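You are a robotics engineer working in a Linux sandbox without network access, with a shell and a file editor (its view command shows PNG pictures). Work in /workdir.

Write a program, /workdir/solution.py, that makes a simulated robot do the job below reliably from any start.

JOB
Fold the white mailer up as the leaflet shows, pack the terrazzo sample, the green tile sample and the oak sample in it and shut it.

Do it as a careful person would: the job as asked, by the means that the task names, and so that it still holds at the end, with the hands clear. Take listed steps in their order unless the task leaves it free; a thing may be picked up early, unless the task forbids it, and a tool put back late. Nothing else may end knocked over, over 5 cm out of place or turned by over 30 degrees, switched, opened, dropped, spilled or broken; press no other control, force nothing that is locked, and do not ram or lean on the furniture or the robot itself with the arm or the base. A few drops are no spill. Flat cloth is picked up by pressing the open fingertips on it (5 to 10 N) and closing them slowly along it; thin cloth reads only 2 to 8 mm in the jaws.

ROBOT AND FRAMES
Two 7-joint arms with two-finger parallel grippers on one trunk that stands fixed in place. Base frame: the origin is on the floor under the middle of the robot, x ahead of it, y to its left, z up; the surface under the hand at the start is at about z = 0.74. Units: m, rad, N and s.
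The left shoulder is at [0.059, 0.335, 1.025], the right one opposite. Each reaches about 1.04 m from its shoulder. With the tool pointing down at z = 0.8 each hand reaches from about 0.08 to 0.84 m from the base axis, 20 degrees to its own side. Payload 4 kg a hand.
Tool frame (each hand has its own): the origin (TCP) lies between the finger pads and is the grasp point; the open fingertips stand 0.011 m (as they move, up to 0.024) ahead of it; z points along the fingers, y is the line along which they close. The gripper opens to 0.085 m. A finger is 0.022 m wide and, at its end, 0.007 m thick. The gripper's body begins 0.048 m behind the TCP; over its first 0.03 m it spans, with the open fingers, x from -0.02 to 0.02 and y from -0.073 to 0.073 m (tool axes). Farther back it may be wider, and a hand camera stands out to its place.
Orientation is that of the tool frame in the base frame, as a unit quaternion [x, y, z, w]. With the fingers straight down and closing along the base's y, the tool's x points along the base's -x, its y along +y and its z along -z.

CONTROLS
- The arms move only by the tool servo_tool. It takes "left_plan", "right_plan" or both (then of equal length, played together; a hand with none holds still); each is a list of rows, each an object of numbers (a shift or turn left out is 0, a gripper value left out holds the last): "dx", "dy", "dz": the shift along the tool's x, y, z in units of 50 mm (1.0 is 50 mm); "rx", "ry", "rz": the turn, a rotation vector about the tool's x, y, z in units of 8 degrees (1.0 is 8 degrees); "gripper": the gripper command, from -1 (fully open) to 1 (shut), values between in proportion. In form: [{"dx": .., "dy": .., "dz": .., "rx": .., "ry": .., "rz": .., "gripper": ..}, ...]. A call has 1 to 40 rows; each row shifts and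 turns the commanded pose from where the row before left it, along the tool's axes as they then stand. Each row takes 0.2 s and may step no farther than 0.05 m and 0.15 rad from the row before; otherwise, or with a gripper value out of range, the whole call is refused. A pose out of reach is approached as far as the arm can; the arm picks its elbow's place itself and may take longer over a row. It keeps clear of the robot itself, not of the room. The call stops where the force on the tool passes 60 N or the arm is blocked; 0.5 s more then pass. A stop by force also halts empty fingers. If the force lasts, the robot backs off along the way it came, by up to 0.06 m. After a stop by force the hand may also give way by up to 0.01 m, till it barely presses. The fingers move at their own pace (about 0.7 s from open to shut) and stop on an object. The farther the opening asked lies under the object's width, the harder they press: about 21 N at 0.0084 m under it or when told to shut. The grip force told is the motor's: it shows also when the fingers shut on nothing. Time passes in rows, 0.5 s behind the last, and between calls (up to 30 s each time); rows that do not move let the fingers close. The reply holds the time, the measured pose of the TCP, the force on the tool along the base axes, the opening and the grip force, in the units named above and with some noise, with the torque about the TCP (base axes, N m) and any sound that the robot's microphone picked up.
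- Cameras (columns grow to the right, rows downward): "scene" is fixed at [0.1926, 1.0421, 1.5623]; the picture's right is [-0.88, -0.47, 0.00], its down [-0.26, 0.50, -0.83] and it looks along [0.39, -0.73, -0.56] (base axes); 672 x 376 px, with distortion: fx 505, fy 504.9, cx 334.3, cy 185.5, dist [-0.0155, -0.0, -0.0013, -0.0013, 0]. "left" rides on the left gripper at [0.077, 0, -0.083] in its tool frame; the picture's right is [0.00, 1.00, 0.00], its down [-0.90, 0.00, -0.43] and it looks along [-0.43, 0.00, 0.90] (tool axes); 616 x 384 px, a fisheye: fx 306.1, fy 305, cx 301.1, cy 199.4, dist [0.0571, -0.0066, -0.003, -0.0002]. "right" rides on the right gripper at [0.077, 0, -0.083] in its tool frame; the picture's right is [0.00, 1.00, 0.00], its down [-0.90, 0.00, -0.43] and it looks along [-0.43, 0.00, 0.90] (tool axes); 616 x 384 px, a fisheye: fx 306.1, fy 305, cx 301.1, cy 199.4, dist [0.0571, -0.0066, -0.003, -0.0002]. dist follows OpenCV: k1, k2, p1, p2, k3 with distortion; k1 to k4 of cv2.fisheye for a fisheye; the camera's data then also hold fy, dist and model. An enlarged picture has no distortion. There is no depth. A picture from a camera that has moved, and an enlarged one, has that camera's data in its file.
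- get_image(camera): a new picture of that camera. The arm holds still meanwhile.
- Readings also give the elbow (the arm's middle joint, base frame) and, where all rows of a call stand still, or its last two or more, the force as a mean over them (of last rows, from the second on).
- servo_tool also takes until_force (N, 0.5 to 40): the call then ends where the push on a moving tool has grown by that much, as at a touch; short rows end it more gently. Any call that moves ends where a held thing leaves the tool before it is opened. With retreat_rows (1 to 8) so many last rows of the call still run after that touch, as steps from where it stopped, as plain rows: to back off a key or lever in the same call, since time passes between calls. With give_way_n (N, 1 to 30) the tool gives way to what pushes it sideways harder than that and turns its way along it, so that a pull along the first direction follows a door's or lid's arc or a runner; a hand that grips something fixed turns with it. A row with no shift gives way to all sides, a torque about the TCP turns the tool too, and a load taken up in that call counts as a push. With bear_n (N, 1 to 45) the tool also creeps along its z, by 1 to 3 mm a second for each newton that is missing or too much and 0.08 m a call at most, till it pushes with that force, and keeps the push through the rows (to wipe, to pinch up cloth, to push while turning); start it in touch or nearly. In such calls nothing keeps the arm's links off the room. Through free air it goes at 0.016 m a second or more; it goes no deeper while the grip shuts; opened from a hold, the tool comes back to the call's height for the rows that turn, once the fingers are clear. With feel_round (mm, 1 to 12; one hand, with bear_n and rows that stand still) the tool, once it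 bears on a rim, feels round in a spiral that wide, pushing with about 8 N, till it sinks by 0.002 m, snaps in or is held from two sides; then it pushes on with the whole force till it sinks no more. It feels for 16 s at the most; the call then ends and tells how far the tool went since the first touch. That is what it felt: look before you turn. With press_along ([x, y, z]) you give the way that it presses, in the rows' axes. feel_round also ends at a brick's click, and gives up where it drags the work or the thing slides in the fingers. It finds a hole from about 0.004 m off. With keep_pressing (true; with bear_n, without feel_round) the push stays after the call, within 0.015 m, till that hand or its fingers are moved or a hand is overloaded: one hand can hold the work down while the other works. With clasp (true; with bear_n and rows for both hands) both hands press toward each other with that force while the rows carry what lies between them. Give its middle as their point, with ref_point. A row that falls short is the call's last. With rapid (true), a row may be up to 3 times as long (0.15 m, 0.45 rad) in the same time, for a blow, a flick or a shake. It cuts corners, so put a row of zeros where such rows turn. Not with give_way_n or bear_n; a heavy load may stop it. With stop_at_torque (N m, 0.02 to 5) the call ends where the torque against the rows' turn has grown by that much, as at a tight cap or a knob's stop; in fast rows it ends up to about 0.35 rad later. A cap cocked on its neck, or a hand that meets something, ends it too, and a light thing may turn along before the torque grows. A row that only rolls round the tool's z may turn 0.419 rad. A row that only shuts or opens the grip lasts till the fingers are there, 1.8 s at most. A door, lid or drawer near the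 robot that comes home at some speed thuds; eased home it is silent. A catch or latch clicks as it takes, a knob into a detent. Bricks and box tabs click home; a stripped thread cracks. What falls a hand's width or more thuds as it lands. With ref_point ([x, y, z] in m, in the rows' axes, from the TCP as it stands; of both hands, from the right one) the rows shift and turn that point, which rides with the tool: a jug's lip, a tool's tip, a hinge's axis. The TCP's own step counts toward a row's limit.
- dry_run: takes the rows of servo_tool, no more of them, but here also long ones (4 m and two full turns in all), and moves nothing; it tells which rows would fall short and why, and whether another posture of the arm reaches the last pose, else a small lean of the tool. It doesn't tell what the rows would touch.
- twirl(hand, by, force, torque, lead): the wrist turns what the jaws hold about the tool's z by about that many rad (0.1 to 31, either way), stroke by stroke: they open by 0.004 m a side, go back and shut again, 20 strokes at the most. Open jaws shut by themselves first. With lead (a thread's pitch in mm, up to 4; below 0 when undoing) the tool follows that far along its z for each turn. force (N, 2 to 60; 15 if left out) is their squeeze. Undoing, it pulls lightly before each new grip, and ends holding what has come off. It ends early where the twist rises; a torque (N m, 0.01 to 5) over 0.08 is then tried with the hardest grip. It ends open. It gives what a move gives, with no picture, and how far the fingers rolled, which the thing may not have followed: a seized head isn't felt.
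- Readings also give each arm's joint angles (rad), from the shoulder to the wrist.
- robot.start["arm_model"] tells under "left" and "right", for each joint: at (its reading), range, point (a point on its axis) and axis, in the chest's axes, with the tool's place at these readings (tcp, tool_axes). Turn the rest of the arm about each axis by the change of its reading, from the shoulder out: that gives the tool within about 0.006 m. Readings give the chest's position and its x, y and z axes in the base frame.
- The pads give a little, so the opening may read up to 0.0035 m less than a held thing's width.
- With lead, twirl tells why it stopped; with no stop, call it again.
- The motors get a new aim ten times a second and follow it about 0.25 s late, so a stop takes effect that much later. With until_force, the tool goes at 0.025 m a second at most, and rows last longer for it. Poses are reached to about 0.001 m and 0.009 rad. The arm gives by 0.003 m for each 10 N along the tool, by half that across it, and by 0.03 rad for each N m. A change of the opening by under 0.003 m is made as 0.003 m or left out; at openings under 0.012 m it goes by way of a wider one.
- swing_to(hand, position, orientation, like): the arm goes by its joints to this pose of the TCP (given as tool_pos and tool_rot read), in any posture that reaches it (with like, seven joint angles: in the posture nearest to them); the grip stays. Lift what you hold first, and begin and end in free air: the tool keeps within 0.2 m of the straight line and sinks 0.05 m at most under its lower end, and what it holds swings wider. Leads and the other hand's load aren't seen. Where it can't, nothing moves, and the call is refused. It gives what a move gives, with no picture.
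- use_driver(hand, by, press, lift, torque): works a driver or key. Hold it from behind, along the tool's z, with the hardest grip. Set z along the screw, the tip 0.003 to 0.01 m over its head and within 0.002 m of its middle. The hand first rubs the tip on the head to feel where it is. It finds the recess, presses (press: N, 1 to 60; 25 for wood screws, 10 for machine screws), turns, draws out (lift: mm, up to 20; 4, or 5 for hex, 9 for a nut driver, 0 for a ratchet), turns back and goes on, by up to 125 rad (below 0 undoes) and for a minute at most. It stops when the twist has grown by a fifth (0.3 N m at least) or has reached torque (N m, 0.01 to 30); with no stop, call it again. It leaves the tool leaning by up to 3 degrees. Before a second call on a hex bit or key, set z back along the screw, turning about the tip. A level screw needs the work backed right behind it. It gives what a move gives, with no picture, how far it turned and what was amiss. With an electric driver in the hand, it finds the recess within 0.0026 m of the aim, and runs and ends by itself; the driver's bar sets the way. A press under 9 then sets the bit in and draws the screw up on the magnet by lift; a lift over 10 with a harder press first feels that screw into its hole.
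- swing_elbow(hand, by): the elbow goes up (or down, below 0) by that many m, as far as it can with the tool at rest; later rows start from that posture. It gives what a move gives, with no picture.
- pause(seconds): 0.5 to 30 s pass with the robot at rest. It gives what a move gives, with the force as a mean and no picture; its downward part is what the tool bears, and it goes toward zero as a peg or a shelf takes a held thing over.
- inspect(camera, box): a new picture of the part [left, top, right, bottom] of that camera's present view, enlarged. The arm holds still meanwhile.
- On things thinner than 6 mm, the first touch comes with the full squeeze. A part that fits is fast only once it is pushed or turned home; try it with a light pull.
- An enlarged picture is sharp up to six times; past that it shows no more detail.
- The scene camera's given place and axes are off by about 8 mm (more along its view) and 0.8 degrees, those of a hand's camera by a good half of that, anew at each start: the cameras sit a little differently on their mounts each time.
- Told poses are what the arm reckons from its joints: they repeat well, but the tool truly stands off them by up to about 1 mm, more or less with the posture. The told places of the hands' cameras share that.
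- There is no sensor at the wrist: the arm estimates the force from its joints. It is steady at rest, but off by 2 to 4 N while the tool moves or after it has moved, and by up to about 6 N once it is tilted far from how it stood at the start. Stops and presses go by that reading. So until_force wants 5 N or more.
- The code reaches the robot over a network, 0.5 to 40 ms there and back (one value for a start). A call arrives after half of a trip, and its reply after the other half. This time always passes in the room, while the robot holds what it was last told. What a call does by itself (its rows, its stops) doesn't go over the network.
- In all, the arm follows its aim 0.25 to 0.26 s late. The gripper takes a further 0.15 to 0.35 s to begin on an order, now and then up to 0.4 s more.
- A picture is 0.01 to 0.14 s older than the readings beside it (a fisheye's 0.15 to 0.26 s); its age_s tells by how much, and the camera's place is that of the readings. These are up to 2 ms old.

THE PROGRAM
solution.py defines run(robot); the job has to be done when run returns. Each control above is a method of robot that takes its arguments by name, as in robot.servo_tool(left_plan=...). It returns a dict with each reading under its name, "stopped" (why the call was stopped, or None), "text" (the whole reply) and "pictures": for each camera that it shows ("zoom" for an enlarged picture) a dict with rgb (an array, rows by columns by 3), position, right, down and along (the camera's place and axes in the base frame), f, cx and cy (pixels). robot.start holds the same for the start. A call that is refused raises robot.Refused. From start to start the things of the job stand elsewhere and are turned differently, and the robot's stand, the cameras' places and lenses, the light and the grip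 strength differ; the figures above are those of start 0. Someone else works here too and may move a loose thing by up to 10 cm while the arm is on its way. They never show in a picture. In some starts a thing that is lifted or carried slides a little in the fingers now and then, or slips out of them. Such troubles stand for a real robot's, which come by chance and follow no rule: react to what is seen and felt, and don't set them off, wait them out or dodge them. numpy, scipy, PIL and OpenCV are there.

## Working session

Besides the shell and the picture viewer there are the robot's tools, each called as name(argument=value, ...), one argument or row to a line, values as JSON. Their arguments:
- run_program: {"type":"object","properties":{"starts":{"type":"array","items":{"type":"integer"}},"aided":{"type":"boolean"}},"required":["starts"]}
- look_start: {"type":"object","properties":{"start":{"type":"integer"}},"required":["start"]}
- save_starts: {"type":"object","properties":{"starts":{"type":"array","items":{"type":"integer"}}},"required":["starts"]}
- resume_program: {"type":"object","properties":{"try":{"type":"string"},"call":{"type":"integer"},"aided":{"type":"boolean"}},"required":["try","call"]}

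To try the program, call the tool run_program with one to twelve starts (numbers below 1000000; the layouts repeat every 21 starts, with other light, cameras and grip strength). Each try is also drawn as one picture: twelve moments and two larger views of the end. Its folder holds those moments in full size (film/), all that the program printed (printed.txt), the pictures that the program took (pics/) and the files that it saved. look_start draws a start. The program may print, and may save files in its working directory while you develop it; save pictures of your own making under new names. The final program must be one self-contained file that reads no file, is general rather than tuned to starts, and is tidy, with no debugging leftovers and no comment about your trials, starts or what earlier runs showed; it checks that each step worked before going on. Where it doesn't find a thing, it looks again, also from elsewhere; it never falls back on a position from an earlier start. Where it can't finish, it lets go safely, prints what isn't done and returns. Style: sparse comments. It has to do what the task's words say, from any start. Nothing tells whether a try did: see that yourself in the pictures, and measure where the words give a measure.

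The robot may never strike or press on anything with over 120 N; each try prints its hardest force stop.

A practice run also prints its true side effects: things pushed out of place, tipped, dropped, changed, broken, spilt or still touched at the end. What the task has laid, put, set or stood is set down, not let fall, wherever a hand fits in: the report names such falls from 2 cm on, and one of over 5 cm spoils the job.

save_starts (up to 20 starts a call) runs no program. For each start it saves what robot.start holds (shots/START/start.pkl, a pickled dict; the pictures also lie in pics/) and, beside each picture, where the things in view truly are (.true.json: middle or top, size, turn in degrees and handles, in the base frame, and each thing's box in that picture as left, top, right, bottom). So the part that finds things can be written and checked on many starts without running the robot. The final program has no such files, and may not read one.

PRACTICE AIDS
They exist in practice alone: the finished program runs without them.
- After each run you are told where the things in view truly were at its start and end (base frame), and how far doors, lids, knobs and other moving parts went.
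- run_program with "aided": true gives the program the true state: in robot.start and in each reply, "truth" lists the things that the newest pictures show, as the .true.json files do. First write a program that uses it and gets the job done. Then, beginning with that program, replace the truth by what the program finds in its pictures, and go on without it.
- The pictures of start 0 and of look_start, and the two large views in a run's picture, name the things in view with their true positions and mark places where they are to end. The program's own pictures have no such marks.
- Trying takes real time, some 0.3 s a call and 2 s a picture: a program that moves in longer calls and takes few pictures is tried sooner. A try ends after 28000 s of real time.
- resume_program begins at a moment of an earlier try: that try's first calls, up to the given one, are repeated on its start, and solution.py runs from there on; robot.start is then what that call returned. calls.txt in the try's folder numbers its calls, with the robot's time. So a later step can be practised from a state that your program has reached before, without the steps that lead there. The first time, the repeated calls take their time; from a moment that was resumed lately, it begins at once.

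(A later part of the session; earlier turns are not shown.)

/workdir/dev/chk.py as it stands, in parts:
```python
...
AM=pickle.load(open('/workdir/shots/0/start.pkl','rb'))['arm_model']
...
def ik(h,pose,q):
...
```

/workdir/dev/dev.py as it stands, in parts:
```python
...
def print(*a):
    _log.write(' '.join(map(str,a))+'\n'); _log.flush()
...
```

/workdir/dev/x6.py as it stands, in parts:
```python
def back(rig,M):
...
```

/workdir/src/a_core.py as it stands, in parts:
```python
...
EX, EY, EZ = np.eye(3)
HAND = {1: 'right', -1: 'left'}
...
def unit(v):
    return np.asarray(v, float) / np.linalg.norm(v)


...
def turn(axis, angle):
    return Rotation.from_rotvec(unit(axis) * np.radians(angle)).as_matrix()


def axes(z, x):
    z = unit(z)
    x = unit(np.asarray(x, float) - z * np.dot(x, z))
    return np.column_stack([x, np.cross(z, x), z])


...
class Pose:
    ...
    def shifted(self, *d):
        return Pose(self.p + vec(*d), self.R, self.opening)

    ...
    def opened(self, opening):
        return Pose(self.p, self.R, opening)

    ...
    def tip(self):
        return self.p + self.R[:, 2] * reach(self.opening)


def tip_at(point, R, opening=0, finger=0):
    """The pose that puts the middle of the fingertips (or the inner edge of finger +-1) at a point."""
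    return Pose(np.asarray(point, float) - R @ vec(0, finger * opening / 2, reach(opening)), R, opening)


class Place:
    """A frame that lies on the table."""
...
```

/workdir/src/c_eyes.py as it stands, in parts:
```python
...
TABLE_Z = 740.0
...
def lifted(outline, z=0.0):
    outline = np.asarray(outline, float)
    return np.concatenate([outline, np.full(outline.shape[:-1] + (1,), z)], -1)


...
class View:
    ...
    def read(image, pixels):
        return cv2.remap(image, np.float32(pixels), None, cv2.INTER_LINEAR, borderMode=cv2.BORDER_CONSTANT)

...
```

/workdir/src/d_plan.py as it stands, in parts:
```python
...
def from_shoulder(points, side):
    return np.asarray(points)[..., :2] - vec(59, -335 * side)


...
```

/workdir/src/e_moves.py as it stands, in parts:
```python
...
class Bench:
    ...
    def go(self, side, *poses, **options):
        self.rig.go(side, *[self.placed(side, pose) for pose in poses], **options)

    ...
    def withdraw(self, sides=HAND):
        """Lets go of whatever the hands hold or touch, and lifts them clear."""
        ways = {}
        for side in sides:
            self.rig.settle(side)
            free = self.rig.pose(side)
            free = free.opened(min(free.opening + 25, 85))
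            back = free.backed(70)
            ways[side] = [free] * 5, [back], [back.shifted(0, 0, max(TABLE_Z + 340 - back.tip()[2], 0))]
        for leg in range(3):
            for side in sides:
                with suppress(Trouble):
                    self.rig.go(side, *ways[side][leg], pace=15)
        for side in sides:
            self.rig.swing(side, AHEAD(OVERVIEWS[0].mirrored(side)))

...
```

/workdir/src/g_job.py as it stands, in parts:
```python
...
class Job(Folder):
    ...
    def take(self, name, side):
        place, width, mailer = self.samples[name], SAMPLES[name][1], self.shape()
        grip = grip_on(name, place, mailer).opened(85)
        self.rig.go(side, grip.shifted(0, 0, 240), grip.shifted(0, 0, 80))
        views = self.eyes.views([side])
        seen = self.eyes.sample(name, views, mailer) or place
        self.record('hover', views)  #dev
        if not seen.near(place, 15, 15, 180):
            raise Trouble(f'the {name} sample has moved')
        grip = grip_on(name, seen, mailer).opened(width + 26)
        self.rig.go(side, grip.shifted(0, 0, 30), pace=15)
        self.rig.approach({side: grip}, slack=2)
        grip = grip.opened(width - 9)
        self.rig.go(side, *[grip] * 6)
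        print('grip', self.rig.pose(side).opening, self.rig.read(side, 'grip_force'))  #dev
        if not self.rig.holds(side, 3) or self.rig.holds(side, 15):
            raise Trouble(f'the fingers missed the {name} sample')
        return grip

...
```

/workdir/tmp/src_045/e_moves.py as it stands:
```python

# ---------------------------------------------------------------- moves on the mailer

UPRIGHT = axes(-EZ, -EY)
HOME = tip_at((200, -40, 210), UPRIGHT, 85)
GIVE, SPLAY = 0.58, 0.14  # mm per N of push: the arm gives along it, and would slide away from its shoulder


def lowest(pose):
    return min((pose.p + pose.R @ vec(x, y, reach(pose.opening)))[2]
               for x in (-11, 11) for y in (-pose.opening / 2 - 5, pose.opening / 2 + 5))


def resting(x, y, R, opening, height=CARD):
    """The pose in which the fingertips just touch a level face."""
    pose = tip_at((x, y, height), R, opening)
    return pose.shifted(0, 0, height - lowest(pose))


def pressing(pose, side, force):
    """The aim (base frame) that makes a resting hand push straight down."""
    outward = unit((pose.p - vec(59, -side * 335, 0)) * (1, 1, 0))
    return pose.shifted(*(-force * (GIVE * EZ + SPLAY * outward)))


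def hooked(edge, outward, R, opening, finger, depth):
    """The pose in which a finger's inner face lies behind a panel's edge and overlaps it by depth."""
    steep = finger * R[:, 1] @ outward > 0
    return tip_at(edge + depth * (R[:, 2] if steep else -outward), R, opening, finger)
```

resume_program(
  try="runs/046_start3",
  call=314,
  aided=true,
)

```text
start 3: the program ran to its end; ended at 1277 s after 329 calls; force stops 0; side effects: none; picture: runs/050_start3/film.png
truly, at the start (base frame, m): white mailer middle [0.577, 0.04, 0.741], turned -116.0 degrees; terrazzo sample middle [0.769, -0.22, 0.748], turned 0.0 degrees; white mailer inside top [0.58, 0.039, 0.743], turned -116.0 degrees; green tile sample middle [0.825, -0.393, 0.748], turned 148.0 degrees; oak sample middle [0.848, 0.221, 0.748], turned 109.0 degrees; white mailer left front ear middle [0.551, 0.179, 0.741], turned to -0.0 degrees (shut 90.0, open 0.0); white mailer front wall middle [0.5, 0.079, 0.741], turned to 0.0 degrees (shut 90.0, open 0.0); white mailer left outer wall middle [0.634, 0.155, 0.741], turned to -0.0 degrees (shut 90.0, open 0.0); white mailer left wall top middle [0.65, 0.189, 0.741], turned to -0.0 degrees (shut 90.0, open 0.0); white mailer left inner wall middle [0.667, 0.222, 0.741], turned to -0.0 degrees (shut 90.0, open 0.0); white mailer right inner wall middle [0.486, -0.141, 0.741], turned to -0.0 degrees (shut 90.0, open 0.0); white mailer right wall top middle [0.503, -0.108, 0.741], turned to -0.0 degrees (shut 90.0, open 0.0); white mailer left back ear middle [0.702, 0.104, 0.741], turned to 0.0 degrees (shut 90.0, open 0.0); white mailer right front ear middle [0.451, -0.023, 0.741], turned to -0.0 degrees (shut 90.0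, open 0.0); white mailer back wall middle [0.654, 0.002, 0.741], turned to -0.0 degrees (shut 90.0, open 0.0); white mailer right outer wall middle [0.519, -0.074, 0.741], turned to -0.0 degrees (shut 90.0, open 0.0)
truly, at the end (base frame, m): white mailer middle [0.503, 0.004, 0.741], turned -93.0 degrees; terrazzo sample middle [0.74, -0.241, 0.748], turned 0.0 degrees; white mailer inside top [0.507, 0.004, 0.743], turned -93.0 degrees; green tile sample middle [0.737, -0.393, 0.748], turned 148.0 degrees; oak sample middle [0.729, 0.243, 0.748], turned 105.0 degrees; white mailer left lid wing middle [0.58, 0.107, 0.856], turned to 0.0 degrees (shut 90.0, open 0.0); white mailer right lid wing middle [0.567, -0.107, 0.856], turned to 0.3 degrees (shut 90.0, open 0.0); white mailer right wall top middle [0.498, -0.086, 0.81], turned to 92.1 degrees (shut 90.0, open 0.0); white mailer left wall top middle [0.509, 0.094, 0.811], turned to 86.8 degrees (shut 90.0, open 0.0); white mailer right outer wall middle [0.498, -0.089, 0.776], turned to 89.6 degrees (shut 90.0, open 0.0); white mailer left outer wall middle [0.509, 0.098, 0.776], turned to 89.6 degrees (shut 90.0, open 0.0); white mailer right inner wall middle [0.498, -0.082, 0.777], turned to 87.3 degrees (shut 90.0, open 0.0); white mailer left inner wall middle [0.508, 0.091, 0.777], turned to 92.6 degrees (shut 90.0, open 0.0); white mailer left back ear middle [0.538, 0.092, 0.775], turned to 89.4 degrees (shut 90.0, open 0.0); white mailer tuck flap middle [0.604, -0.002, 0.932], turned to -0.7 degrees (shut 90.0, open 0.0); white mailer lid middle [0.574, 0.0, 0.857], turned to -20.5 degrees (shut 90.0, open 0.0)
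truly, parts that move: white mailer left front ear turns from 90 (shut) to 0 (open) degrees: -0 at the start, -0 to 90.1 on the way, 89.4 at the end; white mailer front wall turns from 90 (shut) to 0 (open) degrees: 0 at the start, 0 to 92.5 on the way, 89.4 at the end; white mailer left outer wall turns from 90 (shut) to 0 (open) degrees: -0 at the start, -1.2 to 90.4 on the way, 89.6 at the end; white mailer left wall top turns from 90 (shut) to 0 (open) degrees: -0 at the start, -0.5 to 87.6 on the way, 86.8 at the end; white mailer left inner wall turns from 90 (shut) to 0 (open) degrees: -0 at the start, -0 to 126.5 on the way, 92.6 at the end; white mailer right inner wall turns from 90 (shut) to 0 (open) degrees: -0 at the start, -0 to 126.6 on the way, 87.3 at the end; white mailer right wall top turns from 90 (shut) to 0 (open) degrees: -0 at the start, -0 to 93.2 on the way, 92.1 at the end; white mailer left back ear turns from 90 (shut) to 0 (open) degrees: 0 at the start, 0 to 90.1 on the way, 89.4 at the end
```

```bash
cd /workdir; dev/l | grep -v '^   find' | cut -c1-200
```

```text
#319 696s CONFIRM 0.73 100 1.0 (506.6 7.7 -92.3) err [-0.1 -0.1 -0.2] f=80 b=79 lid=4 tuck=-1 fe=87/89 be=86/84 o=43/1 t=-1/-1 i=31/-1 w=2/-0 | true: 
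#330 736s rolled | r [89.8 20.3 31.7] o14 F[ 3 -1  9] j[82 39 69] | l [-199.8    0.2    2.7] o0 F[-2 -6 44] j[ 50  44 132]
      T (506.6 7.6 -92.0) iR=126 oR=90 tR=46 beR=90 back=84 front=86 tilt 0
#344 750s LOOK 0.67 (506.7 7.4 -92.2) err [ 0.1 -0.2 -0.2] f=86 b=83 lid=5 tuck=-1 fe=87/88 be=85/84 o=51/1 t=35/-1 i=74/-1 w=2/-0 | true: tR=24
== latch the right wall
#350 766s CONFIRM 0.76 91 0.8 (506.7 7.4 -92.2) err [-0.  -0.3 -0.4] f=86 b=83 lid=5 tuck=-1 fe=87/88 be=85/84 o=51/1 t=35/-1 i=74/-1 w=2/-0 | true: tR=24
#357 792s straight | r [201.2 -39.1 211. ] o85 F[-1  1  0] j[ 36  72 125] | l [-200.1    0.6    2.5] o0 F[-3 -4 43] j[ 49  42 133]
      T (503.6 7.2 -92.7) tR=24 tilt 0
   !! call 364 servo_tool stopped in row 4 (right hand): the held thing left the tool; the commanded pose is now the measured one []
   !! call 367 servo_tool None ['heard: click']
#367 812s o8.5 F32 g6 | r [91.7 17.4  9.5] o10 F[ 3  2 30] j[ 15   7 124] | l [-200.7    1.1    2.6] o0 F[-5 -4 45] j[ 48  43 134]
      T (504.4 7.6 -92.8) oR=90 iR=89 beR=89 tR=91 back=88 tilt 0
#382 830s LOOK 0.60 (504.3 7.1 -92.9) err [ 0.6  0.1 -0.1] f=88 b=87 lid=5 fe=90/88 be=90/84 o=90/1 t=92/-1 i=88/-1 | true: 
== raise the left wall
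#388 842s CONFIRM 0.73 73 1.1 (504.3 7.1 -92.9) err [ 0.6 -0.2 -0. ] f=88 b=87 lid=5 fe=90/88 be=90/84 o=90/1 t=92/-1 i=88/-1 | true: 
#390 847s preload | r [24.7 -9.1  2.5] o0 F[ 4 -1 24] j[ 39  44 111] | l [-205.1  -24.3    2.7] o61 F[-5  0  5] j[ 51  43 126]
      T (503.6 7.2 -92.8)  tilt 0
#393 851s curled | r [24.7 -9.1  2.5] o0 F[ 4 -1 24] j[ 39  43 111] | l [-167.5  -24.3   72.4] o62 F[-4  0  6] j[ 39  43 142]
      T (503.6 7.2 -92.8) iL=66 tL=6 tilt 0
#403 862s LOOK 0.50 (503.6 7.3 -93.0) err [-0.1 -0.  -0.4] f=89 b=88 lid=5 fe=90/89 be=90/83 o=90/2 t=92/-1 i=88/32 | true: 
#405 868s hook | r [24.7 -8.3  2.5] o0 F[ 4 -1 23] j[ 39  43 111] | l [-199.9  -20.7   43.7] o48 F[-2 -1  2] j[ 39  46 157]
      T (504.0 7.4 -92.5)  tilt 0
#408 874s side | r [24.7 -8.2  2.5] o0 F[ 4 -1 24] j[ 39  43 111] | l [-42.2 -20.2 127.7] o48 F[-3  0  2] j[ 35  36 139]
      T (504.1 7.3 -92.6) iL=60 tL=9 tilt 0
#422 892s LOOK 0.54 (504.0 7.6 -93.0) err [ 0.4  0.3 -0.2] f=89 b=88 lid=5 fe=90/89 be=90/85 o=90/40 t=92/-1 i=88/36 | true: 
== latch the left wall
#428 910s CONFIRM 0.58 53 0.6 (504.0 7.6 -93.0) err [ 0.4  0.3 -0.2] f=89 b=88 lid=5 fe=90/89 be=90/85 o=90/40 t=92/-1 i=88/36 | true: 
   !! call 433 servo_tool stopped in row 4 (left hand): the held thing left the tool; the commanded pose is now the measured one []
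#436 930s o8.5 F32 g33 | r [ 85.1 -15.2  71.4] o0 F[-2  2 13] j[ 32  37 127] | l [-90.2  18.5  16.8] o9 F[-4 -9 34] j[95 38 64]
      T (504.3 8.0 -92.8) iL=119 oL=90 beL=90 tL=61 tilt 0
#439 931s o8.5 F40 g33 | r [ 85.1 -15.2  71.4] o0 F[-2  2 12] j[ 32  37 127] | l [-90.3  18.9  15.3] o9 F[-3 -8 38] j[97 38 63]
      T (504.3 8.0 -92.8) oL=90 iL=117 beL=90 tL=63 tilt 0
#442 932s o8.5 F47 g33 | r [ 85.2 -15.2  71.4] o0 F[-2  2 12] j[ 32  37 127] | l [-90.2  18.9  14.6] o9 F[-3 -8 44] j[97 38 62]
      T (504.3 8.0 -92.8) oL=90 iL=112 beL=90 tL=68 tilt 0
   !! call 447 servo_tool None ['heard: click']
#447 940s o7.0 F32 g10 | r [ 85.3 -14.9  71.2] o0 F[-2  2 13] j[ 32  37 127] | l [-89.9  19.3  11.1] o10 F[ 0 -5 26] j[92 37 67]
      T (504.0 8.0 -92.5) oL=90 iL=95 beL=90 tL=86 tilt 0
#462 957s LOOK 0.49 (504.4 6.2 -93.1) err [ 0.5  0.4 -0.1] f=89 b=88 lid=4 tuck=-1 fe=90/90 be=90/90 o=90/90 t=92/92 i=88/88 | true: tL=87 iL=93
== lay the lid back
#468 970s CONFIRM 0.49 51 0.2 (504.4 6.2 -93.1) err [ 0.6  0.5 -0. ] f=89 b=88 lid=4 tuck=-1 fe=90/90 be=90/90 o=90/90 t=92/92 i=88/88 | true: tL=87 iL=93
#471 981s bent | r [ 50.6 146.4 159.9] o3 F[-4  2  6] j[-29  76  65] | l [-83.6 -14.9  72.7] o0 F[ 4 -1 10] j[ 43  46 126]
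      T (504.2 3.0 -93.1) tL=87 iL=93 lid=-40 tilt 0
#486 1005s LOOK 0.65 (503.4 4.4 -93.8) err [ 0.   0.4 -0.4] f=90 b=88 lid=-18 tuck=-1 fe=90/90 be=90/90 o=90/90 t=92/92 i=88/88 w=1/1 | true: tL=87 iL=93 t[ 740 -241  748    0    0] g[ 737 -393  748  
== pack the terrazzo sample
   sample terrazzo 0.88 736.0 -244.0 0.0
   sample green tile 0.9 736.0 -396.0 148.5
   sample oak 0.87 728.0 244.0 103.5
#491 1010s SURVEY (503.4 4.4 -93.8) err [ 0.1  0.4 -0.4] f=90 b=88 lid=-18 tuck=-1 fe=90/90 be=90/90 o=90/90 t=92/92 i=88/88 w=1/1 | true: tL=87 iL=93 t[ 740 -241  748    0    0] g[ 737 -393  748  148
   !! call 493 servo_tool None ['right hand out of reach, approached as far as the arm can: row 23 (row 23: joint 4 at its end (1 is at the shoulder); short by 0.005 m and 0.035 rad)']
Backing off: a move was cut short (out of reach).
   !! call 496 servo_tool None ['right hand out of reach, approached as far as the arm can: row 1 (row 1: joint 4 at its end (1 is at the shoulder); short by 0.01 m and 0.0 rad)']
   !! call 498 servo_tool None ['right hand out of reach, approached as far as the arm can: row 1 (row 1: joint 4 at its end (1 is at the shoulder); short by 0.01 m and 0.0 rad)']
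#509 1041s LOOK 0.62 (503.5 4.7 -93.8) err [ 0.1  0.7 -0.4] f=90 b=88 lid=-18 fe=90/90 be=90/90 o=90/90 t=92/92 i=88/88 w=1/1 | true: tL=87 iL=93 t[ 740 -241  748    0    0] g[ 737 -393  748  148    0
#512 1049s stack 3.0 | r [-1.  -5.   2.7] o0 F[1 0 0] j[ 42  55 109] | l [-200.5  -39.   209.8] o85 F[ 1 -1 -2] j[ 34  71 136]
NOT DONE 0
   sample terrazzo 0.87 736.0 -244.0 0.0
   sample green tile 0.89 736.0 -396.0 148.5
   sample oak 0.86 728.0 244.0 103.5
#517 1055s SURVEY (503.5 4.7 -93.8) err [ 0.1  0.7 -0.4] f=90 b=88 lid=-18 fe=90/90 be=90/90 o=90/90 t=92/92 i=88/88 w=1/1 | true: tL=87 iL=93 t[ 740 -241  748    0    0] g[ 737 -393  748  148    0] o
   !! call 519 servo_tool None ['right hand out of reach, approached as far as the arm can: row 23 (row 23: joint 4 at its end (1 is at the shoulder); short by 0.006 m and 0.052 rad)']
Backing off: a move was cut short (out of reach).
   !! call 522 servo_tool None ['right hand out of reach, approached as far as the arm can: row 1 (row 1: joint 4 at its end (1 is at the shoulder); short by 0.01 m and 0.0 rad)']
   !! call 524 servo_tool None ['right hand out of reach, approached as far as the arm can: row 1 (row 1: joint 4 at its end (1 is at the shoulder); short by 0.01 m and 0.0 rad)']
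#535 1086s LOOK 0.62 (503.8 4.5 -93.8) err [ 0.4  0.5 -0.4] f=89 b=88 lid=-18 fe=90/90 be=90/90 o=90/90 t=92/92 i=88/88 w=1/1 | true: tL=87 iL=93 t[ 740 -241  748    0    0] g[ 737 -393  748  148    0
#538 1095s stack 3.0 | r [ 0.1 -5.5  2.4] o0 F[2 0 4] j[ 41  55 109] | l [-200.8  -39.8  209.9] o85 F[ 0 -2  0] j[ 34  71 136]
NOT DONE 1
   sample terrazzo 0.87 736.0 -244.0 0.0
   sample green tile 0.9 736.0 -396.0 148.5
   sample oak 0.87 728.0 244.0 103.5
#543 1100s SURVEY (503.8 4.5 -93.8) err [ 0.4  0.5 -0.4] f=89 b=88 lid=-18 fe=90/90 be=90/90 o=90/90 t=92/92 i=88/88 w=1/1 | true: tL=87 iL=93 t[ 740 -241  748    0    0] g[ 737 -393  748  148    0] o
   !! call 545 servo_tool None ['right hand out of reach, approached as far as the arm can: row 23 (row 23: joint 4 at its end (1 is at the shoulder); short by 0.006 m and 0.052 rad)']
Backing off: a move was cut short (out of reach).
   !! call 548 servo_tool None ['right hand out of reach, approached as far as the arm can: row 1 (row 1: joint 4 at its end (1 is at the shoulder); short by 0.01 m and 0.0 rad)']
   !! call 550 servo_tool None ['right hand out of reach, approached as far as the arm can: row 1 (row 1: joint 4 at its end (1 is at the shoulder); short by 0.011 m and 0.0 rad)']
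#561 1132s LOOK 0.64 (503.6 4.6 -93.8) err [ 0.2  0.6 -0.4] f=90 b=87 lid=-18 fe=90/90 be=90/90 o=90/90 t=92/92 i=88/88 w=2/1 | true: tL=87 iL=93 t[ 740 -241  748    0    0] g[ 737 -393  748  148    0
#564 1141s stack 3.0 | r [-0.2 -5.7  2.7] o0 F[1 0 3] j[ 42  55 109] | l [-200.2  -40.6  210.1] o85 F[ 1 -2  1] j[ 34  71 136]
NOT DONE 2
   sample terrazzo 0.86 736.0 -244.0 0.0
   sample green tile 0.89 736.0 -396.0 148.5
   sample oak 0.86 728.0 244.0 103.5
#569 1146s SURVEY (503.6 4.6 -93.8) err [ 0.3  0.6 -0.4] f=90 b=87 lid=-18 fe=90/90 be=90/90 o=90/90 t=92/92 i=88/88 w=2/1 | true: tL=87 iL=93 t[ 740 -241  748    0    0] g[ 737 -393  748  148    0] o
   !! call 571 servo_tool None ['right hand out of reach, approached as far as the arm can: row 23 (row 23: joint 4 at its end (1 is at the shoulder); short by 0.005 m and 0.035 rad)']
Backing off: a move was cut short (out of reach).
   !! call 574 servo_tool None ['right hand out of reach, approached as far as the arm can: row 1 (row 1: joint 4 at its end (1 is at the shoulder); short by 0.01 m and 0.0 rad)']
   !! call 576 servo_tool None ['right hand out of reach, approached as far as the arm can: row 1 (row 1: joint 4 at its end (1 is at the shoulder); short by 0.01 m and 0.0 rad)']
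#587 1178s LOOK 0.64 (503.6 4.7 -93.8) err [ 0.3  0.7 -0.4] f=90 b=88 lid=-18 fe=90/90 be=90/90 o=90/90 t=92/92 i=88/88 w=2/1 | true: tL=87 iL=93 t[ 740 -241  748    0    0] g[ 737 -393  748  148    0
#590 1186s stack 3.5 | r [ 0.7 -2.5  3.5] o0 F[0 0 0] j[ 42  56 109] | l [-200.3  -40.4  209.5] o85 F[-1  0  0] j[ 32  70 138]
NOT DONE 3
   sample terrazzo 0.87 736.0 -244.0 0.0
   sample green tile 0.9 736.0 -396.0 148.5
   sample oak 0.87 728.0 244.0 103.5
#595 1192s SURVEY (503.6 4.7 -93.8) err [ 0.3  0.7 -0.4] f=90 b=88 lid=-18 fe=90/90 be=90/90 o=90/90 t=92/92 i=88/88 w=2/1 | true: tL=87 iL=93 t[ 740 -241  748    0    0] g[ 737 -393  748  148    0] o
   !! call 597 servo_tool None ['right hand out of reach, approached as far as the arm can: row 23 (row 23: joint 4 at its end (1 is at the shoulder); short by 0.007 m and 0.07 rad)']
Backing off: a move was cut short (out of reach).
   !! call 600 servo_tool None ['right hand out of reach, approached as far as the arm can: row 1 (row 1: joint 4 at its end (1 is at the shoulder); short by 0.01 m and 0.0 rad)']
   !! call 602 servo_tool None ['right hand out of reach, approached as far as the arm can: row 1 (row 1: joint 4 at its end (1 is at the shoulder); short by 0.009 m and 0.0 rad)']
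#613 1222s LOOK 0.63 (503.4 4.5 -93.8) err [-0.   0.5 -0.4] f=90 b=87 lid=-18 fe=90/90 be=90/90 o=90/90 t=92/92 i=88/88 w=2/1 | true: tL=87 iL=93 t[ 740 -241  748    0    0] g[ 737 -393  748  148    0
#616 1229s stack 3.5 | r [-0.2 -3.4  3.3] o0 F[1 0 1] j[ 42  55 109] | l [-201.3  -40.6  210. ] o85 F[ 1 -1 -1] j[ 34  71 136]
NOT DONE 4
   sample terrazzo 0.88 736.0 -244.0 0.0
   sample green tile 0.91 736.0 -396.0 148.5
   sample oak 0.86 728.0 244.0 103.5
#621 1236s SURVEY (503.4 4.5 -93.8) err [ 0.   0.5 -0.4] f=90 b=87 lid=-18 fe=90/90 be=90/90 o=90/90 t=92/92 i=88/88 w=2/1 | true: tL=87 iL=93 t[ 740 -241  748    0    0] g[ 737 -393  748  148    0] o
   !! call 623 servo_tool None ['right hand out of reach, approached as far as the arm can: row 23 (row 23: joint 4 at its end (1 is at the shoulder); short by 0.005 m and 0.035 rad)']
Backing off: a move was cut short (out of reach).
   !! call 626 servo_tool None ['right hand out of reach, approached as far as the arm can: row 1 (row 1: joint 4 at its end (1 is at the shoulder); short by 0.01 m and 0.0 rad)']
   !! call 628 servo_tool None ['right hand out of reach, approached as far as the arm can: row 1 (row 1: joint 4 at its end (1 is at the shoulder); short by 0.01 m and 0.0 rad)']
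#639 1267s LOOK 0.63 (503.6 4.5 -93.8) err [ 0.2  0.5 -0.4] f=90 b=88 lid=-18 fe=90/90 be=90/90 o=90/90 t=92/92 i=88/88 w=2/1 | true: tL=87 iL=93 t[ 740 -241  748    0    0] g[ 737 -393  748  148    0
#642 1275s stack 3.5 | r [-0.5 -5.8  2.6] o0 F[1 0 2] j[ 42  55 109] | l [-201.   -40.2  210.5] o85 F[ 1 -1 -2] j[ 34  71 136]
NOT DONE 5
Traceback (most recent call last):
  File "solution.py", line 1564, in run
    try: main(robot)
         ~~~~^^^^^^^
  File "solution.py", line 1578, in main
    print('==',n); f()
                   ~^^
  File "solution.py", line 1457, in <lambda>
    yield f'pack the {name} sample', lambda name=name: self.pack(name)
                                                       ~~~~~~~~~^^^^^^
  File "solution.py", line 1438, in pack
    self.achieve(lambda _: self.put_in(name, side_of(self.samples[name].o)), self.stack_grew, tries=6)
    ~~~~~~~~~~~~^^^^^^^^^^^^^^^^^^^^^^^^^^^^^^^^^^^^^^^^^^^^^^^^^^^^^^^^^^^^^^^^^^^^^^^^^^^^^^^^^^^^^^
  File "solution.py", line 1374, in achieve
    raise Trouble(f'{tries} tries did not work')
<run_path>.Trouble: 6 tries did not work
```

```bash
cd /workdir; cat src/d_plan.py; cat dev/chk.py; cat dev/mock.py; cat dev/common.py
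```

```text
# ---------------------------------------------------------------- making room

MIDDLE = 40  # the blank turns in the least room about this Y
WORK_ROOM = [oblong(620, 230), oblong(320, 420) + (0, 80, 0)]
UPRIGHT_REACH = 700
HULL = np.array([(x, y, z) for xs, ys, z in (((-11, 11), (-54, -40, 40, 54), 16), ((-20, 20), range(-72, 73, 18), -48),
                                             (range(-56, 101, 17), (-17, 0, 17), -86), ((40, 60, 80), (-45, 45), -135))
                 for x in xs for y in ys])


def side_of(point):
    return 1 if point[1] < 0 else -1


def from_shoulder(points, side):
    return np.asarray(points)[..., :2] - vec(59, -335 * side)


def rim(name, place):
    corners = place.world(oblong(*SAMPLES[name][:2]))
    return np.concatenate([np.linspace(a, b, 8, endpoint=False) for a, b in zip(corners, np.roll(corners, -1, 0))])


class Room:
    """Tells how far points are from some polygons."""

    def __init__(self, polygons):
        self.field = CELL * ndimage.distance_transform_edt(raster(polygons) == 0)

    def __call__(self, points):
        cells = np.round((points[..., :2] - GRID[0, 0]) / CELL).astype(int)
        return self.field[tuple(np.moveaxis(np.clip(cells, 0, np.array(self.field.shape) - 1), -1, 0))]


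def plan_slide(mailer, goal, samples):
    """Strokes that slide the mailer to the goal, the room they take and the samples in their way."""
    here, outline = Room(mailer.polygons()), [mailer.place.local(panel) for panel in mailer.polygons()]
    start, goal = mailer.place.moved(0, MIDDLE), goal.moved(0, MIDDLE)
    angle = wrap(goal.yaw - start.yaw)
    stops = [start, goal]
    if abs(angle) > 62:
        stops[1:] = [Place(goal.x, goal.y, start.yaw + a, goal.z) for a in sweep(0, angle, 60)]
        if start.distance(goal) < 25:
            del stops[1]
    plans = []
    for lags in ((1, 1, 1), (1, 4, 4), (4, 1, 4), (1, 1, 4), (4, 1, 1)):
        strokes = [[a.toward(b, t ** vec(*lags)).moved(0, -MIDDLE) for t in np.linspace(0, 1, 17)]
                   for a, b in zip(stops, stops[1:])]
        swept = [place.world(panel) for stroke in strokes for place in stroke for panel in outline]
        room = Room(swept)
        plans.append((strokes, swept, [name for name, place in samples.items() for points in [rim(name, place)]
                                       if (room(points) < np.minimum(here(points) - 5, 12)).any()]))
    return min(plans, key=lambda plan: len(plan[2]))


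def clearance(pose, mailer):
    """How close an upright hand comes to the mailer on its way down to a pose."""
    hull = pose.p + HULL @ pose.R.T
    gaps = np.linalg.norm(hull[:, None, :2] - mailer.points[:, :2], axis=2)
    return gaps[mailer.points[:, 2] > hull[:, None, 2] - 10].min(initial=60)


def grip_on(name, place, mailer):
    """The hand's pose on the top of a sample, clear of the mailer and with its camera clear of its forearm."""
    def merit(pose):
        bearing = np.degrees(split(pose.R, side_of(place.o))[3])
        return clearance(pose, mailer) - 1000 * (not -40 < bearing < 300) - 20 * (not 5 < bearing < 290) - bearing / 50

    return max((place(tip_at((0, 0, 6), axes(-EZ, end * EX), SAMPLES[name][1])) for end in (1, -1)), key=merit)


def lies_well(name, samples, mailer):
    """Whether a sample is out of the way of the folding and can be picked up."""
    place = samples[name]
    points = rim(name, place)
    if all(map(mailer.latched, HAND)):
        free = clearance(grip_on(name, place, mailer), mailer) > 12
    else:
        free = Room([mailer.place.world(part) for part in WORK_ROOM])(points).min() > 0
    return (free and all(Room([rim(other, at)])(points).min() > 26 for other, at in samples.items() if other != name)
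            and np.linalg.norm(from_shoulder(place.o, side_of(place.o))) < UPRIGHT_REACH)


def drag_options(name, samples, mailer, obstacles, swept, edge):
    """Costs and places of straight drags to where a sample lies well, or at least out of swept."""
    place, side = samples[name], side_of(samples[name].o)
    points = rim(name, place)
    others = [rim(other, at) for other, at in samples.items() if other != name]
    goals = GRID[::3, ::3].reshape(-1, 2)
    goals = goals[(goals[:, 0] > edge + 75) & (goals[:, 0] < max(edge + 340, place.x))
                  & (side * goals[:, 1] < 0) & (abs(goals[:, 1]) < max(440, abs(place.y)))]
    shifts = lifted(goals - place.o[:2])
    there = points + shifts[:, None]

    def lack(polygons, margin):
        return np.maximum(margin - Room(polygons)(there).min(1), 0)

    unfit = (lack([mailer.world(part) for part in WORK_ROOM], 18) + lack(others, 45)
             + np.maximum(np.linalg.norm(from_shoulder(goals, side), axis=1) - UPRIGHT_REACH + 20, 0))
    if swept:
        unfit = lack(swept, 28) + lack(others, 20) + 3 * (unfit > 0)
    room = Room(obstacles + others)
    way = points + shifts[:, None, None] * np.linspace(0, 1, 16)[:, None, None]
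    rub = np.maximum(np.minimum(room(points), 10) - room(way), 0).mean(2).sum(1)
    costs = 100 + np.linalg.norm(shifts, axis=1) + 60 * (rub + unfit)
    options = []
    for _ in range(8):
        best = costs.argmin()
        options.append((costs[best], Place(*goals[best], place.yaw, place.z)))
        costs[np.linalg.norm(goals - goals[best], axis=1) < 60] = np.inf
    return options


def plan_drag(names, samples, *surroundings):
    """The next drag toward getting the named samples placed; it may move another one out of their way."""
    plans = []
    for name in samples:
        for cost, goal in drag_options(name, samples, *surroundings):
            rest = [drag_options(other, {**samples, name: goal}, *surroundings)[0][0] for other in names if other != name]
            plans.append((1.05 * cost + sum(rest), name, goal))
    return min(plans, key=lambda plan: plan[0])[1:]
# offline clearance + reach checker
import sys, pickle, glob, numpy as np, cv2
src=''.join(open(f).read()+'\n' for f in sorted(glob.glob('/workdir/src/*.py')))
exec(src)
np.set_printoptions(precision=1,suppress=True,linewidth=200)
AM=pickle.load(open('/workdir/shots/0/start.pkl','rb'))['arm_model']
def fk(h,q):
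    m=AM[h]; R=np.eye(3); t=vec(0,0,1025); P=[];W=[]
    for a,p,w,x in zip(m['at'],m['point'],m['axis'],q):
        p=vec(*p)*1000; P.append(R@p+t); W.append(R@unit(w)); Q=turn(w,np.degrees(x-a)); t=t+R@(p-Q@p); R=R@Q
    return R@vec(*m['tcp'])*1000+t,R@np.array(m['tool_axes']).T,np.array(P),np.array(W)
def ik(h,pose,q):
    m=AM[h]; lo,hi=np.array(m['range']).T; q=np.array(q,float); q0=np.array(m['at'])
    for it in range(300):
        p,R,P,W=fk(h,q); e=np.r_[(pose.p-p)/300,Rotation.from_matrix(pose.R@R.T).as_rotvec()]
        J=np.r_[np.cross(W,p-P).T/300,W.T]; Ji=J.T@np.linalg.inv(J@J.T+1e-3*np.eye(6))
        pref=-.03*(q-q0)*np.array([0,0,1,0,0,0,0])-1.0*(np.maximum(q-(hi-.2),0)+np.minimum(q-(lo+.2),0))*np.array([1,1,1,0,1,1,1])
        d=Ji@e+(np.eye(7)-np.linalg.pinv(J)@J)@pref*(it<200); d*=min(1,.15/max(abs(d).max(),1e-9))
        q=np.clip(q+d,lo,hi)
        if np.linalg.norm(e)<1e-3 and abs(d).max()<2e-3: break
    return q,np.linalg.norm(e)*300
def boxpts(c,half,R=np.eye(3),d=3):
    g=[np.linspace(-h,h,max(2,int(2*h/d)+1)) for h in half]; X=np.stack(np.meshgrid(*g),-1).reshape(-1,3)
    X=X[(np.abs(np.abs(X)-half)<1e-6).any(1)]; return X@R.T+c
def link(a,b,r,hx):
    a=vec(0,*a);b=vec(0,*b); return boxpts((a+b)/2,vec(hx,r,np.linalg.norm(b-a)/2+r*.6),axes(b-a,EX))
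_c={}
def gripper(w):
    w=round(w)
    if w in _c: return _c[w]
    z=reach(w); h=w/2; P={}
    a=np.arcsin((h-5.5)/57.2); kn=(np.interp(w,[0,25,51,85],[57,61,63,65]),np.interp(w,[0,25,51,85],[-68,-74,-82,-93]))
    for s in (1,-1):
        P['pad%+d'%s]=boxpts(vec(0,s*(h+3.2),z-18.7),vec(11,3.2,18.7),d=1.6)
        P['bk%+d'%s]=boxpts(vec(0,s*(h+9.7),z-24),vec(7.5,3.2,17.5),d=2)
        m=lambda y,zz:(s*y,zz)
        P['knk%+d'%s]=np.r_[link(m(h+8,z-45),m(h+24,z-52),6,14),link(m(h+24,z-52),m(*kn),6,8),link(m(h+7.7,z-46),m(13.2,-83),6,18),link(m(*kn),m(30,-90),6,6)]
    t=np.linspace(0,6.28,50); cyl=lambda r,z0,z1:np.concatenate([np.c_[r*np.cos(t),r*np.sin(t),t*0+zz] for zz in np.arange(z0,z1+1,6)])
    P['body']=np.r_[boxpts(vec(0,0,-76),vec(12,17,27)),boxpts(vec(0,0,-88),vec(12,43,15)),cyl(37.5,-165,-103),cyl(46,-340,-165)]
    P['box']=boxpts(vec(-45,0,-107),vec(12,17,21))
    P['cam']=np.r_[boxpts(vec(83,0,-100),vec(14,14,14),turn(EY,-25.5)),boxpts(vec(55,0,-115),vec(20,8,5),turn(EY,-25.5)),boxpts(vec(60,0,-156),vec(21,45,20),d=5)]
    _c[w]=P; return P
def slab(P,poly):
    poly=np.array(poly,float); a=poly; b=np.roll(poly,-1,0); e=b-a
    q=P[:,None,:2]-a; t=np.clip((q*e).sum(2)/(e*e).sum(1),0,1); d=np.linalg.norm(q-t[...,None]*e,axis=2).min(1)
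    cr=e[:,0]*q[...,1]-e[:,1]*q[...,0]; ins=(cr>=0).all(1)|(cr<=0).all(1); d=np.where(ins,-d,d); dz=np.abs(P[:,2]-1.5)-1.5
    return np.where((d<0)&(dz<0),np.maximum(d,dz),np.hypot(np.maximum(d,0),np.maximum(dz,0)))
from scipy.spatial import cKDTree
Q={h:AM[h]['at'] for h in AM}
def nm(n): return n if isinstance(n,str) else n[0].replace(' ','')+'RL'[n[1]<0]
def check(tag,angles,poses,M=Place(530,0,-90,740),lim=6,extra={}):
    F=fold(angles); out=[]; cl={}
    for s,pose in poses.items():
        h=HAND[s]; q,e=ik(h,M(pose),Q[h]); Q[h]=q; _,_,P,_=fk(h,q)
        out.append('%s[j4 %d j6 %d j7 %d%s]'%(h[0],*np.degrees(q[[3,5,6]]),' MISS %d'%e if e>1 else ''))
        G={k:v@pose.R.T+pose.p for k,v in gripper(pose.opening).items()}
        arm=np.concatenate([np.linspace(P[i],P[j],12) for i,j in((3,5),(1,3))]); cl[s]=(np.concatenate(list(G.values())),M.local(arm))
        for k,v in G.items():
            if v[:,2].min()<lim: out.append('%s/table %.0f'%(k,v[:,2].min()))
            for n,(R,t) in F.items():
                L=(v-t)@R
                if abs(R[2,2])>.999 and abs(t[2])<.1 and k[:3]!='pad' or np.abs(L[:,2]-1.5).min()>=lim+2: continue
                L=L[np.abs(L[:,2]-1.5)<lim+2]; d=slab(L,PANELS[n][3]).min()
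                if d<lim: out.append('%s/%s %.1f'%(k,nm(n),d))
            for n,(c,half) in extra.items():
                d=np.abs(v-c)-half; d=np.where((d<0).all(1),d.max(1),np.linalg.norm(np.maximum(d,0),axis=1)).min()
                if d<lim: out.append('%s/%s %.1f'%(k,n,d))
    if len(cl)==2:
        d=cKDTree(cl[1][0]).query(cl[-1][0])[0].min(); d2=min(cKDTree(cl[s][1]).query(cl[-s][0])[0].min()-46 for s in cl)
        out.append('hands %.0f arm %.0f'%(d,d2))
    print(tag,' '.join(out))
# runs the folding sequence on a mock robot: reach, wrist ranges, low footprint, hand-hand distance
from chk import *
import chk
class Mock:
    def __init__(s):
        s.P={h:Pose(vec(*AM[h]['tcp'])*1000+(0,0,1025),np.array(AM[h]['tool_axes']).T,85) for h in AM}; s.q={h:np.array(AM[h]['at']) for h in AM}; s.t=0; s.start=s.reply(); s.log=[]; s.tag=''
    def reply(s):
        r={'text':'heard: click','stopped':None,'time_s':s.t}
        for h,p in s.P.items(): r.update({h+'_tool_pos':p.p/1000,h+'_tool_rot':Rotation.from_matrix(p.R).as_quat(),h+'_opening':p.opening/1000,h+'_wrist_force':np.zeros(3),h+'_grip_force':20})
        return r
    def pause(s,seconds): s.t+=seconds; return s.reply()
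    def servo_tool(s,**k):
        plans={h:k[h+'_plan'] for h in AM if h+'_plan' in k}; n=len(next(iter(plans.values()))); assert 1<=n<=40
        for i in range(n):
            for h,pl in plans.items():
                r=pl[i]; p=s.P[h]; d=vec(r['dx'],r['dy'],r['dz'])*50; w=vec(r['rx'],r['ry'],r['rz'])*8
                assert np.linalg.norm(d)<=50 and np.linalg.norm(w)<=8.59,(d,w)
                s.P[h]=Pose(p.p+p.R@d,p.R@Rotation.from_rotvec(w,degrees=True).as_matrix(),42.5*(1-r['gripper']))
            s.log.append((s.tag,dict(s.P),set(plans)))
        s.t+=.2*n+.5; return s.reply()
def look(self,sides=HAND):
    self.views_from(self.M,*LOOKS,sides=sides); self.angles.update({k:v[1] for k,v in self.changed.items()}); self.changed={}
    self.rig.move({s:[self.placed(s,HOME)] for s in sides})
Bench.look=look; Bench.confirm=lambda *a:None
Rig.holds=lambda s,side,least: least<10
Rig.force=lambda s,side: vec(0,0,14*(s.aim[side].tip()[2]<812))
Job.note=Job.feel=Job.record=lambda *a,**k:None
Job.stack_grew0=Job.stack_grew
def sg(self):
    self.stack_grew0(); self.stack+=16; return True
Job.stack_grew=sg
Job.survey=lambda s: s.views_from(AHEAD,OVERVIEWS[0]); Job.calibrate=lambda s:True
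Eyes.views=lambda s,sides=HAND:[]
def analyse(log,M,every=2):
    q={h:np.array(AM[h]['at']) for h in AM}; res={}; low=[]
    for i,(tag,P,moved) in enumerate(log):
        if i%every: continue
        R=res.setdefault(tag,dict(miss=0,j4=999,j6=0,j6min=999,j7=0,hands=999)); G={}
        for h in AM:
            G[h]=np.concatenate([v[::3] for v in gripper(P[h].opening).values()])@P[h].R.T+P[h].p
            if h in moved or i==0:
                q[h],e=ik(h,P[h],q[h]); d=np.degrees(q[h]); e>5 and R["miss"]<5 and print(tag,i,h,M.local(P[h].tip()),np.degrees(split(P[h].R,1 if h=="right" else -1)),d); R['miss']=max(R['miss'],e); R['j4']=min(R['j4'],d[3]); R['j6']=max(R['j6'],abs(d[5])); R['j6min']=min(R['j6min'],d[5]); R['j7']=max(R['j7'],abs(d[6]))
            L=M.local(G[h])
            if not tag.startswith('pack'): low.append(L[L[:,2]<24])
        R['hands']=min(R['hands'],cKDTree(G['left'][::3]).query(G['right'][::3])[0].min())
    for t,R in res.items(): print('%-36s'%t,' '.join('%s %.0f'%kv for kv in R.items()))
    return np.concatenate(low)
if __name__=='__main__':
    M=Place(float(sys.argv[1]),0,-90,740); r=Mock(); J=Job(r); J.M=J.goal=M; J.edge=M.x-70
    J.samples={'terrazzo':Place(730,-300,20,740),'green tile':Place(600,-420,70,740),'oak':Place(700,300,-50,740)}
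    Eyes.sample=staticmethod(lambda n,*a:J.samples[n])
    J.views_from(AHEAD,LOOKING_BACK,*OVERVIEWS,OVERVIEWS[0]); J.both(HOME)
    for n,f in list(J.steps())[1:]:
        r.tag=n; f()
        if 'wall' in n: r.tag='slide after '+n; J.slide([M,M])
    print('time',r.t)
    low=analyse(r.log,M,2)
    for x0 in range(120,360,20):
        m=(abs(low[:,0])>=x0)&(abs(low[:,0])<x0+20)
        if m.any(): print(x0,'Y %.0f..%.0f zmin %.0f'%(low[m,1].min(),low[m,1].max(),low[m,2].min()))
    print(low[:,1].max())
```

```bash
cd /workdir; python3 - <<'P'
s=open('src/g_job.py').read()
s=s.replace("""        self.rig.go(side, grip.shifted(0, 0, 240), grip.shifted(0, 0, 80))
""","""        lean = turn(np.cross(lifted(from_shoulder(grip.p, side)), EZ), 13)
        self.rig.go(side, tip_at(grip.tip() + 240 * EZ, lean @ grip.R, 85), grip.shifted(0, 0, 80))
""")
open('src/g_job.py','w').write(s)
s=open('src/e_moves.py').read()
s=s.replace("""            ways[side] = [free] * 5, [back], [back.shifted(0, 0, max(TABLE_Z + 340 - back.tip()[2], 0))]
""","""            out = from_shoulder(back.p, side)
            inward = -unit(out) * max(np.linalg.norm(out) - 600, 0)
            ways[side] = [free] * 5, [back], [back.shifted(*inward, max(TABLE_Z + 340 - back.tip()[2], 0))]
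""")
open('src/e_moves.py','w').write(s)
P
cd dev; python3 - <<'P'
from chk import *
for side in (1,-1):
  for p in ((736,-244),(755,-335),(690,-620),(700,-60)):
    p=(p[0],p[1]*side)
    for yaw in (0,60,120):
      for end in (1,-1):
        grip=Place(*p,yaw,740)(tip_at((0,0,6),axes(-EZ,end*EX),52)).opened(85)
        lean = turn(np.cross(lifted(from_shoulder(grip.p, side)), EZ), 13)
        h=tip_at(grip.tip() + 240 * EZ, lean @ grip.R, 85)
        es=[ik(HAND[side],P,AM[HAND[side]]['at'])[1] for P in (h,grip.shifted(0,0,80),grip)]
        if max(es)>1 or (yaw==0 and end==1): print(side,p,yaw,end,np.round(es),h.R[:,2], np.linalg.norm(from_shoulder(grip.p,side)))
P
```

```text
1 (736, -244) 0 1 [0. 0. 0.] [ 0.2  0.  -1. ] 683.0885740517111
1 (736, -244) 60 -1 [152. 182. 169.] [ 0.2  0.  -1. ] 683.0885740517111
1 (736, -244) 120 -1 [465. 495. 483.] [ 0.2  0.  -1. ] 683.0885740517111
1 (755, -335) 0 1 [0. 0. 0.] [ 0.2  0.  -1. ] 696.0
1 (755, -335) 60 -1 [208. 243. 228.] [ 0.2  0.  -1. ] 696.0
1 (755, -335) 120 -1 [521. 556. 541.] [ 0.2  0.  -1. ] 696.0
1 (690, -620) 0 1 [0. 0. 0.] [ 0.2 -0.1 -1. ] 692.377064900333
1 (690, -620) 0 -1 [20. 54. 40.] [ 0.2 -0.1 -1. ] 692.377064900333
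1 (690, -620) 60 -1 [333. 367. 353.] [ 0.2 -0.1 -1. ] 692.377064900333
1 (690, -620) 120 -1 [647. 680. 666.] [ 0.2 -0.1 -1. ] 692.377064900333
1 (700, -60) 0 1 [0. 0. 0.] [ 0.2  0.1 -1. ] 697.4998207885075
1 (700, -60) 60 -1 [ 86. 121. 106.] [ 0.2  0.1 -1. ] 697.4998207885075
1 (700, -60) 120 -1 [399. 434. 419.] [ 0.2  0.1 -1. ] 697.4998207885075
-1 (736, 244) 0 1 [0. 0. 0.] [ 0.2 -0.  -1. ] 683.0885740517111
-1 (736, 244) 60 1 [465. 495. 482.] [ 0.2 -0.  -1. ] 683.0885740517111
-1 (736, 244) 120 1 [152. 182. 169.] [ 0.2 -0.  -1. ] 683.0885740517111
-1 (755, 335) 0 1 [0. 0. 0.] [ 0.2  0.  -1. ] 696.0
-1 (755, 335) 60 1 [521. 556. 541.] [ 0.2  0.  -1. ] 696.0
-1 (755, 335) 120 1 [208. 243. 228.] [ 0.2  0.  -1. ] 696.0
-1 (690, 620) 0 1 [0. 0. 0.] [ 0.2  0.1 -1. ] 692.377064900333
-1 (690, 620) 0 -1 [20. 54. 40.] [ 0.2  0.1 -1. ] 692.377064900333
-1 (690, 620) 60 1 [646. 680. 666.] [ 0.2  0.1 -1. ] 692.377064900333
-1 (690, 620) 120 1 [333. 367. 352.] [ 0.2  0.1 -1. ] 692.377064900333
-1 (700, 60) 0 1 [0. 0. 0.] [ 0.2 -0.1 -1. ] 697.4998207885075
-1 (700, 60) 60 1 [399. 433. 419.] [ 0.2 -0.1 -1. ] 697.4998207885075
-1 (700, 60) 120 1 [ 86. 121. 106.] [ 0.2 -0.1 -1. ] 697.4998207885075
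```

```bash
cd /workdir; cat > dev/s <<'P'
#!/bin/bash
# s RUN : short summary of the logs of a run number
for d in /workdir/runs/$1*; do echo "### $d"; grep -E '^(==|Backing|Stopped|NOT DONE|Traceback|The mailer|drag|#[0-9]+ [0-9]+s (LOST|o[0-9]|stack))|!!' $d/log.txt | grep -v 'left the tool' | cut -c1-150 | sed -E 's/\| r \[.*//' | awk '{printf "%s; ", $0} END {print ""}' | sed 's/== //g; s/servo_tool None//g; s/  */ /g'; tail -3 $d/log.txt | cut -c1-260; done
P
chmod +x dev/s; dev/b x0.py 0
```

```text
(no output)
```

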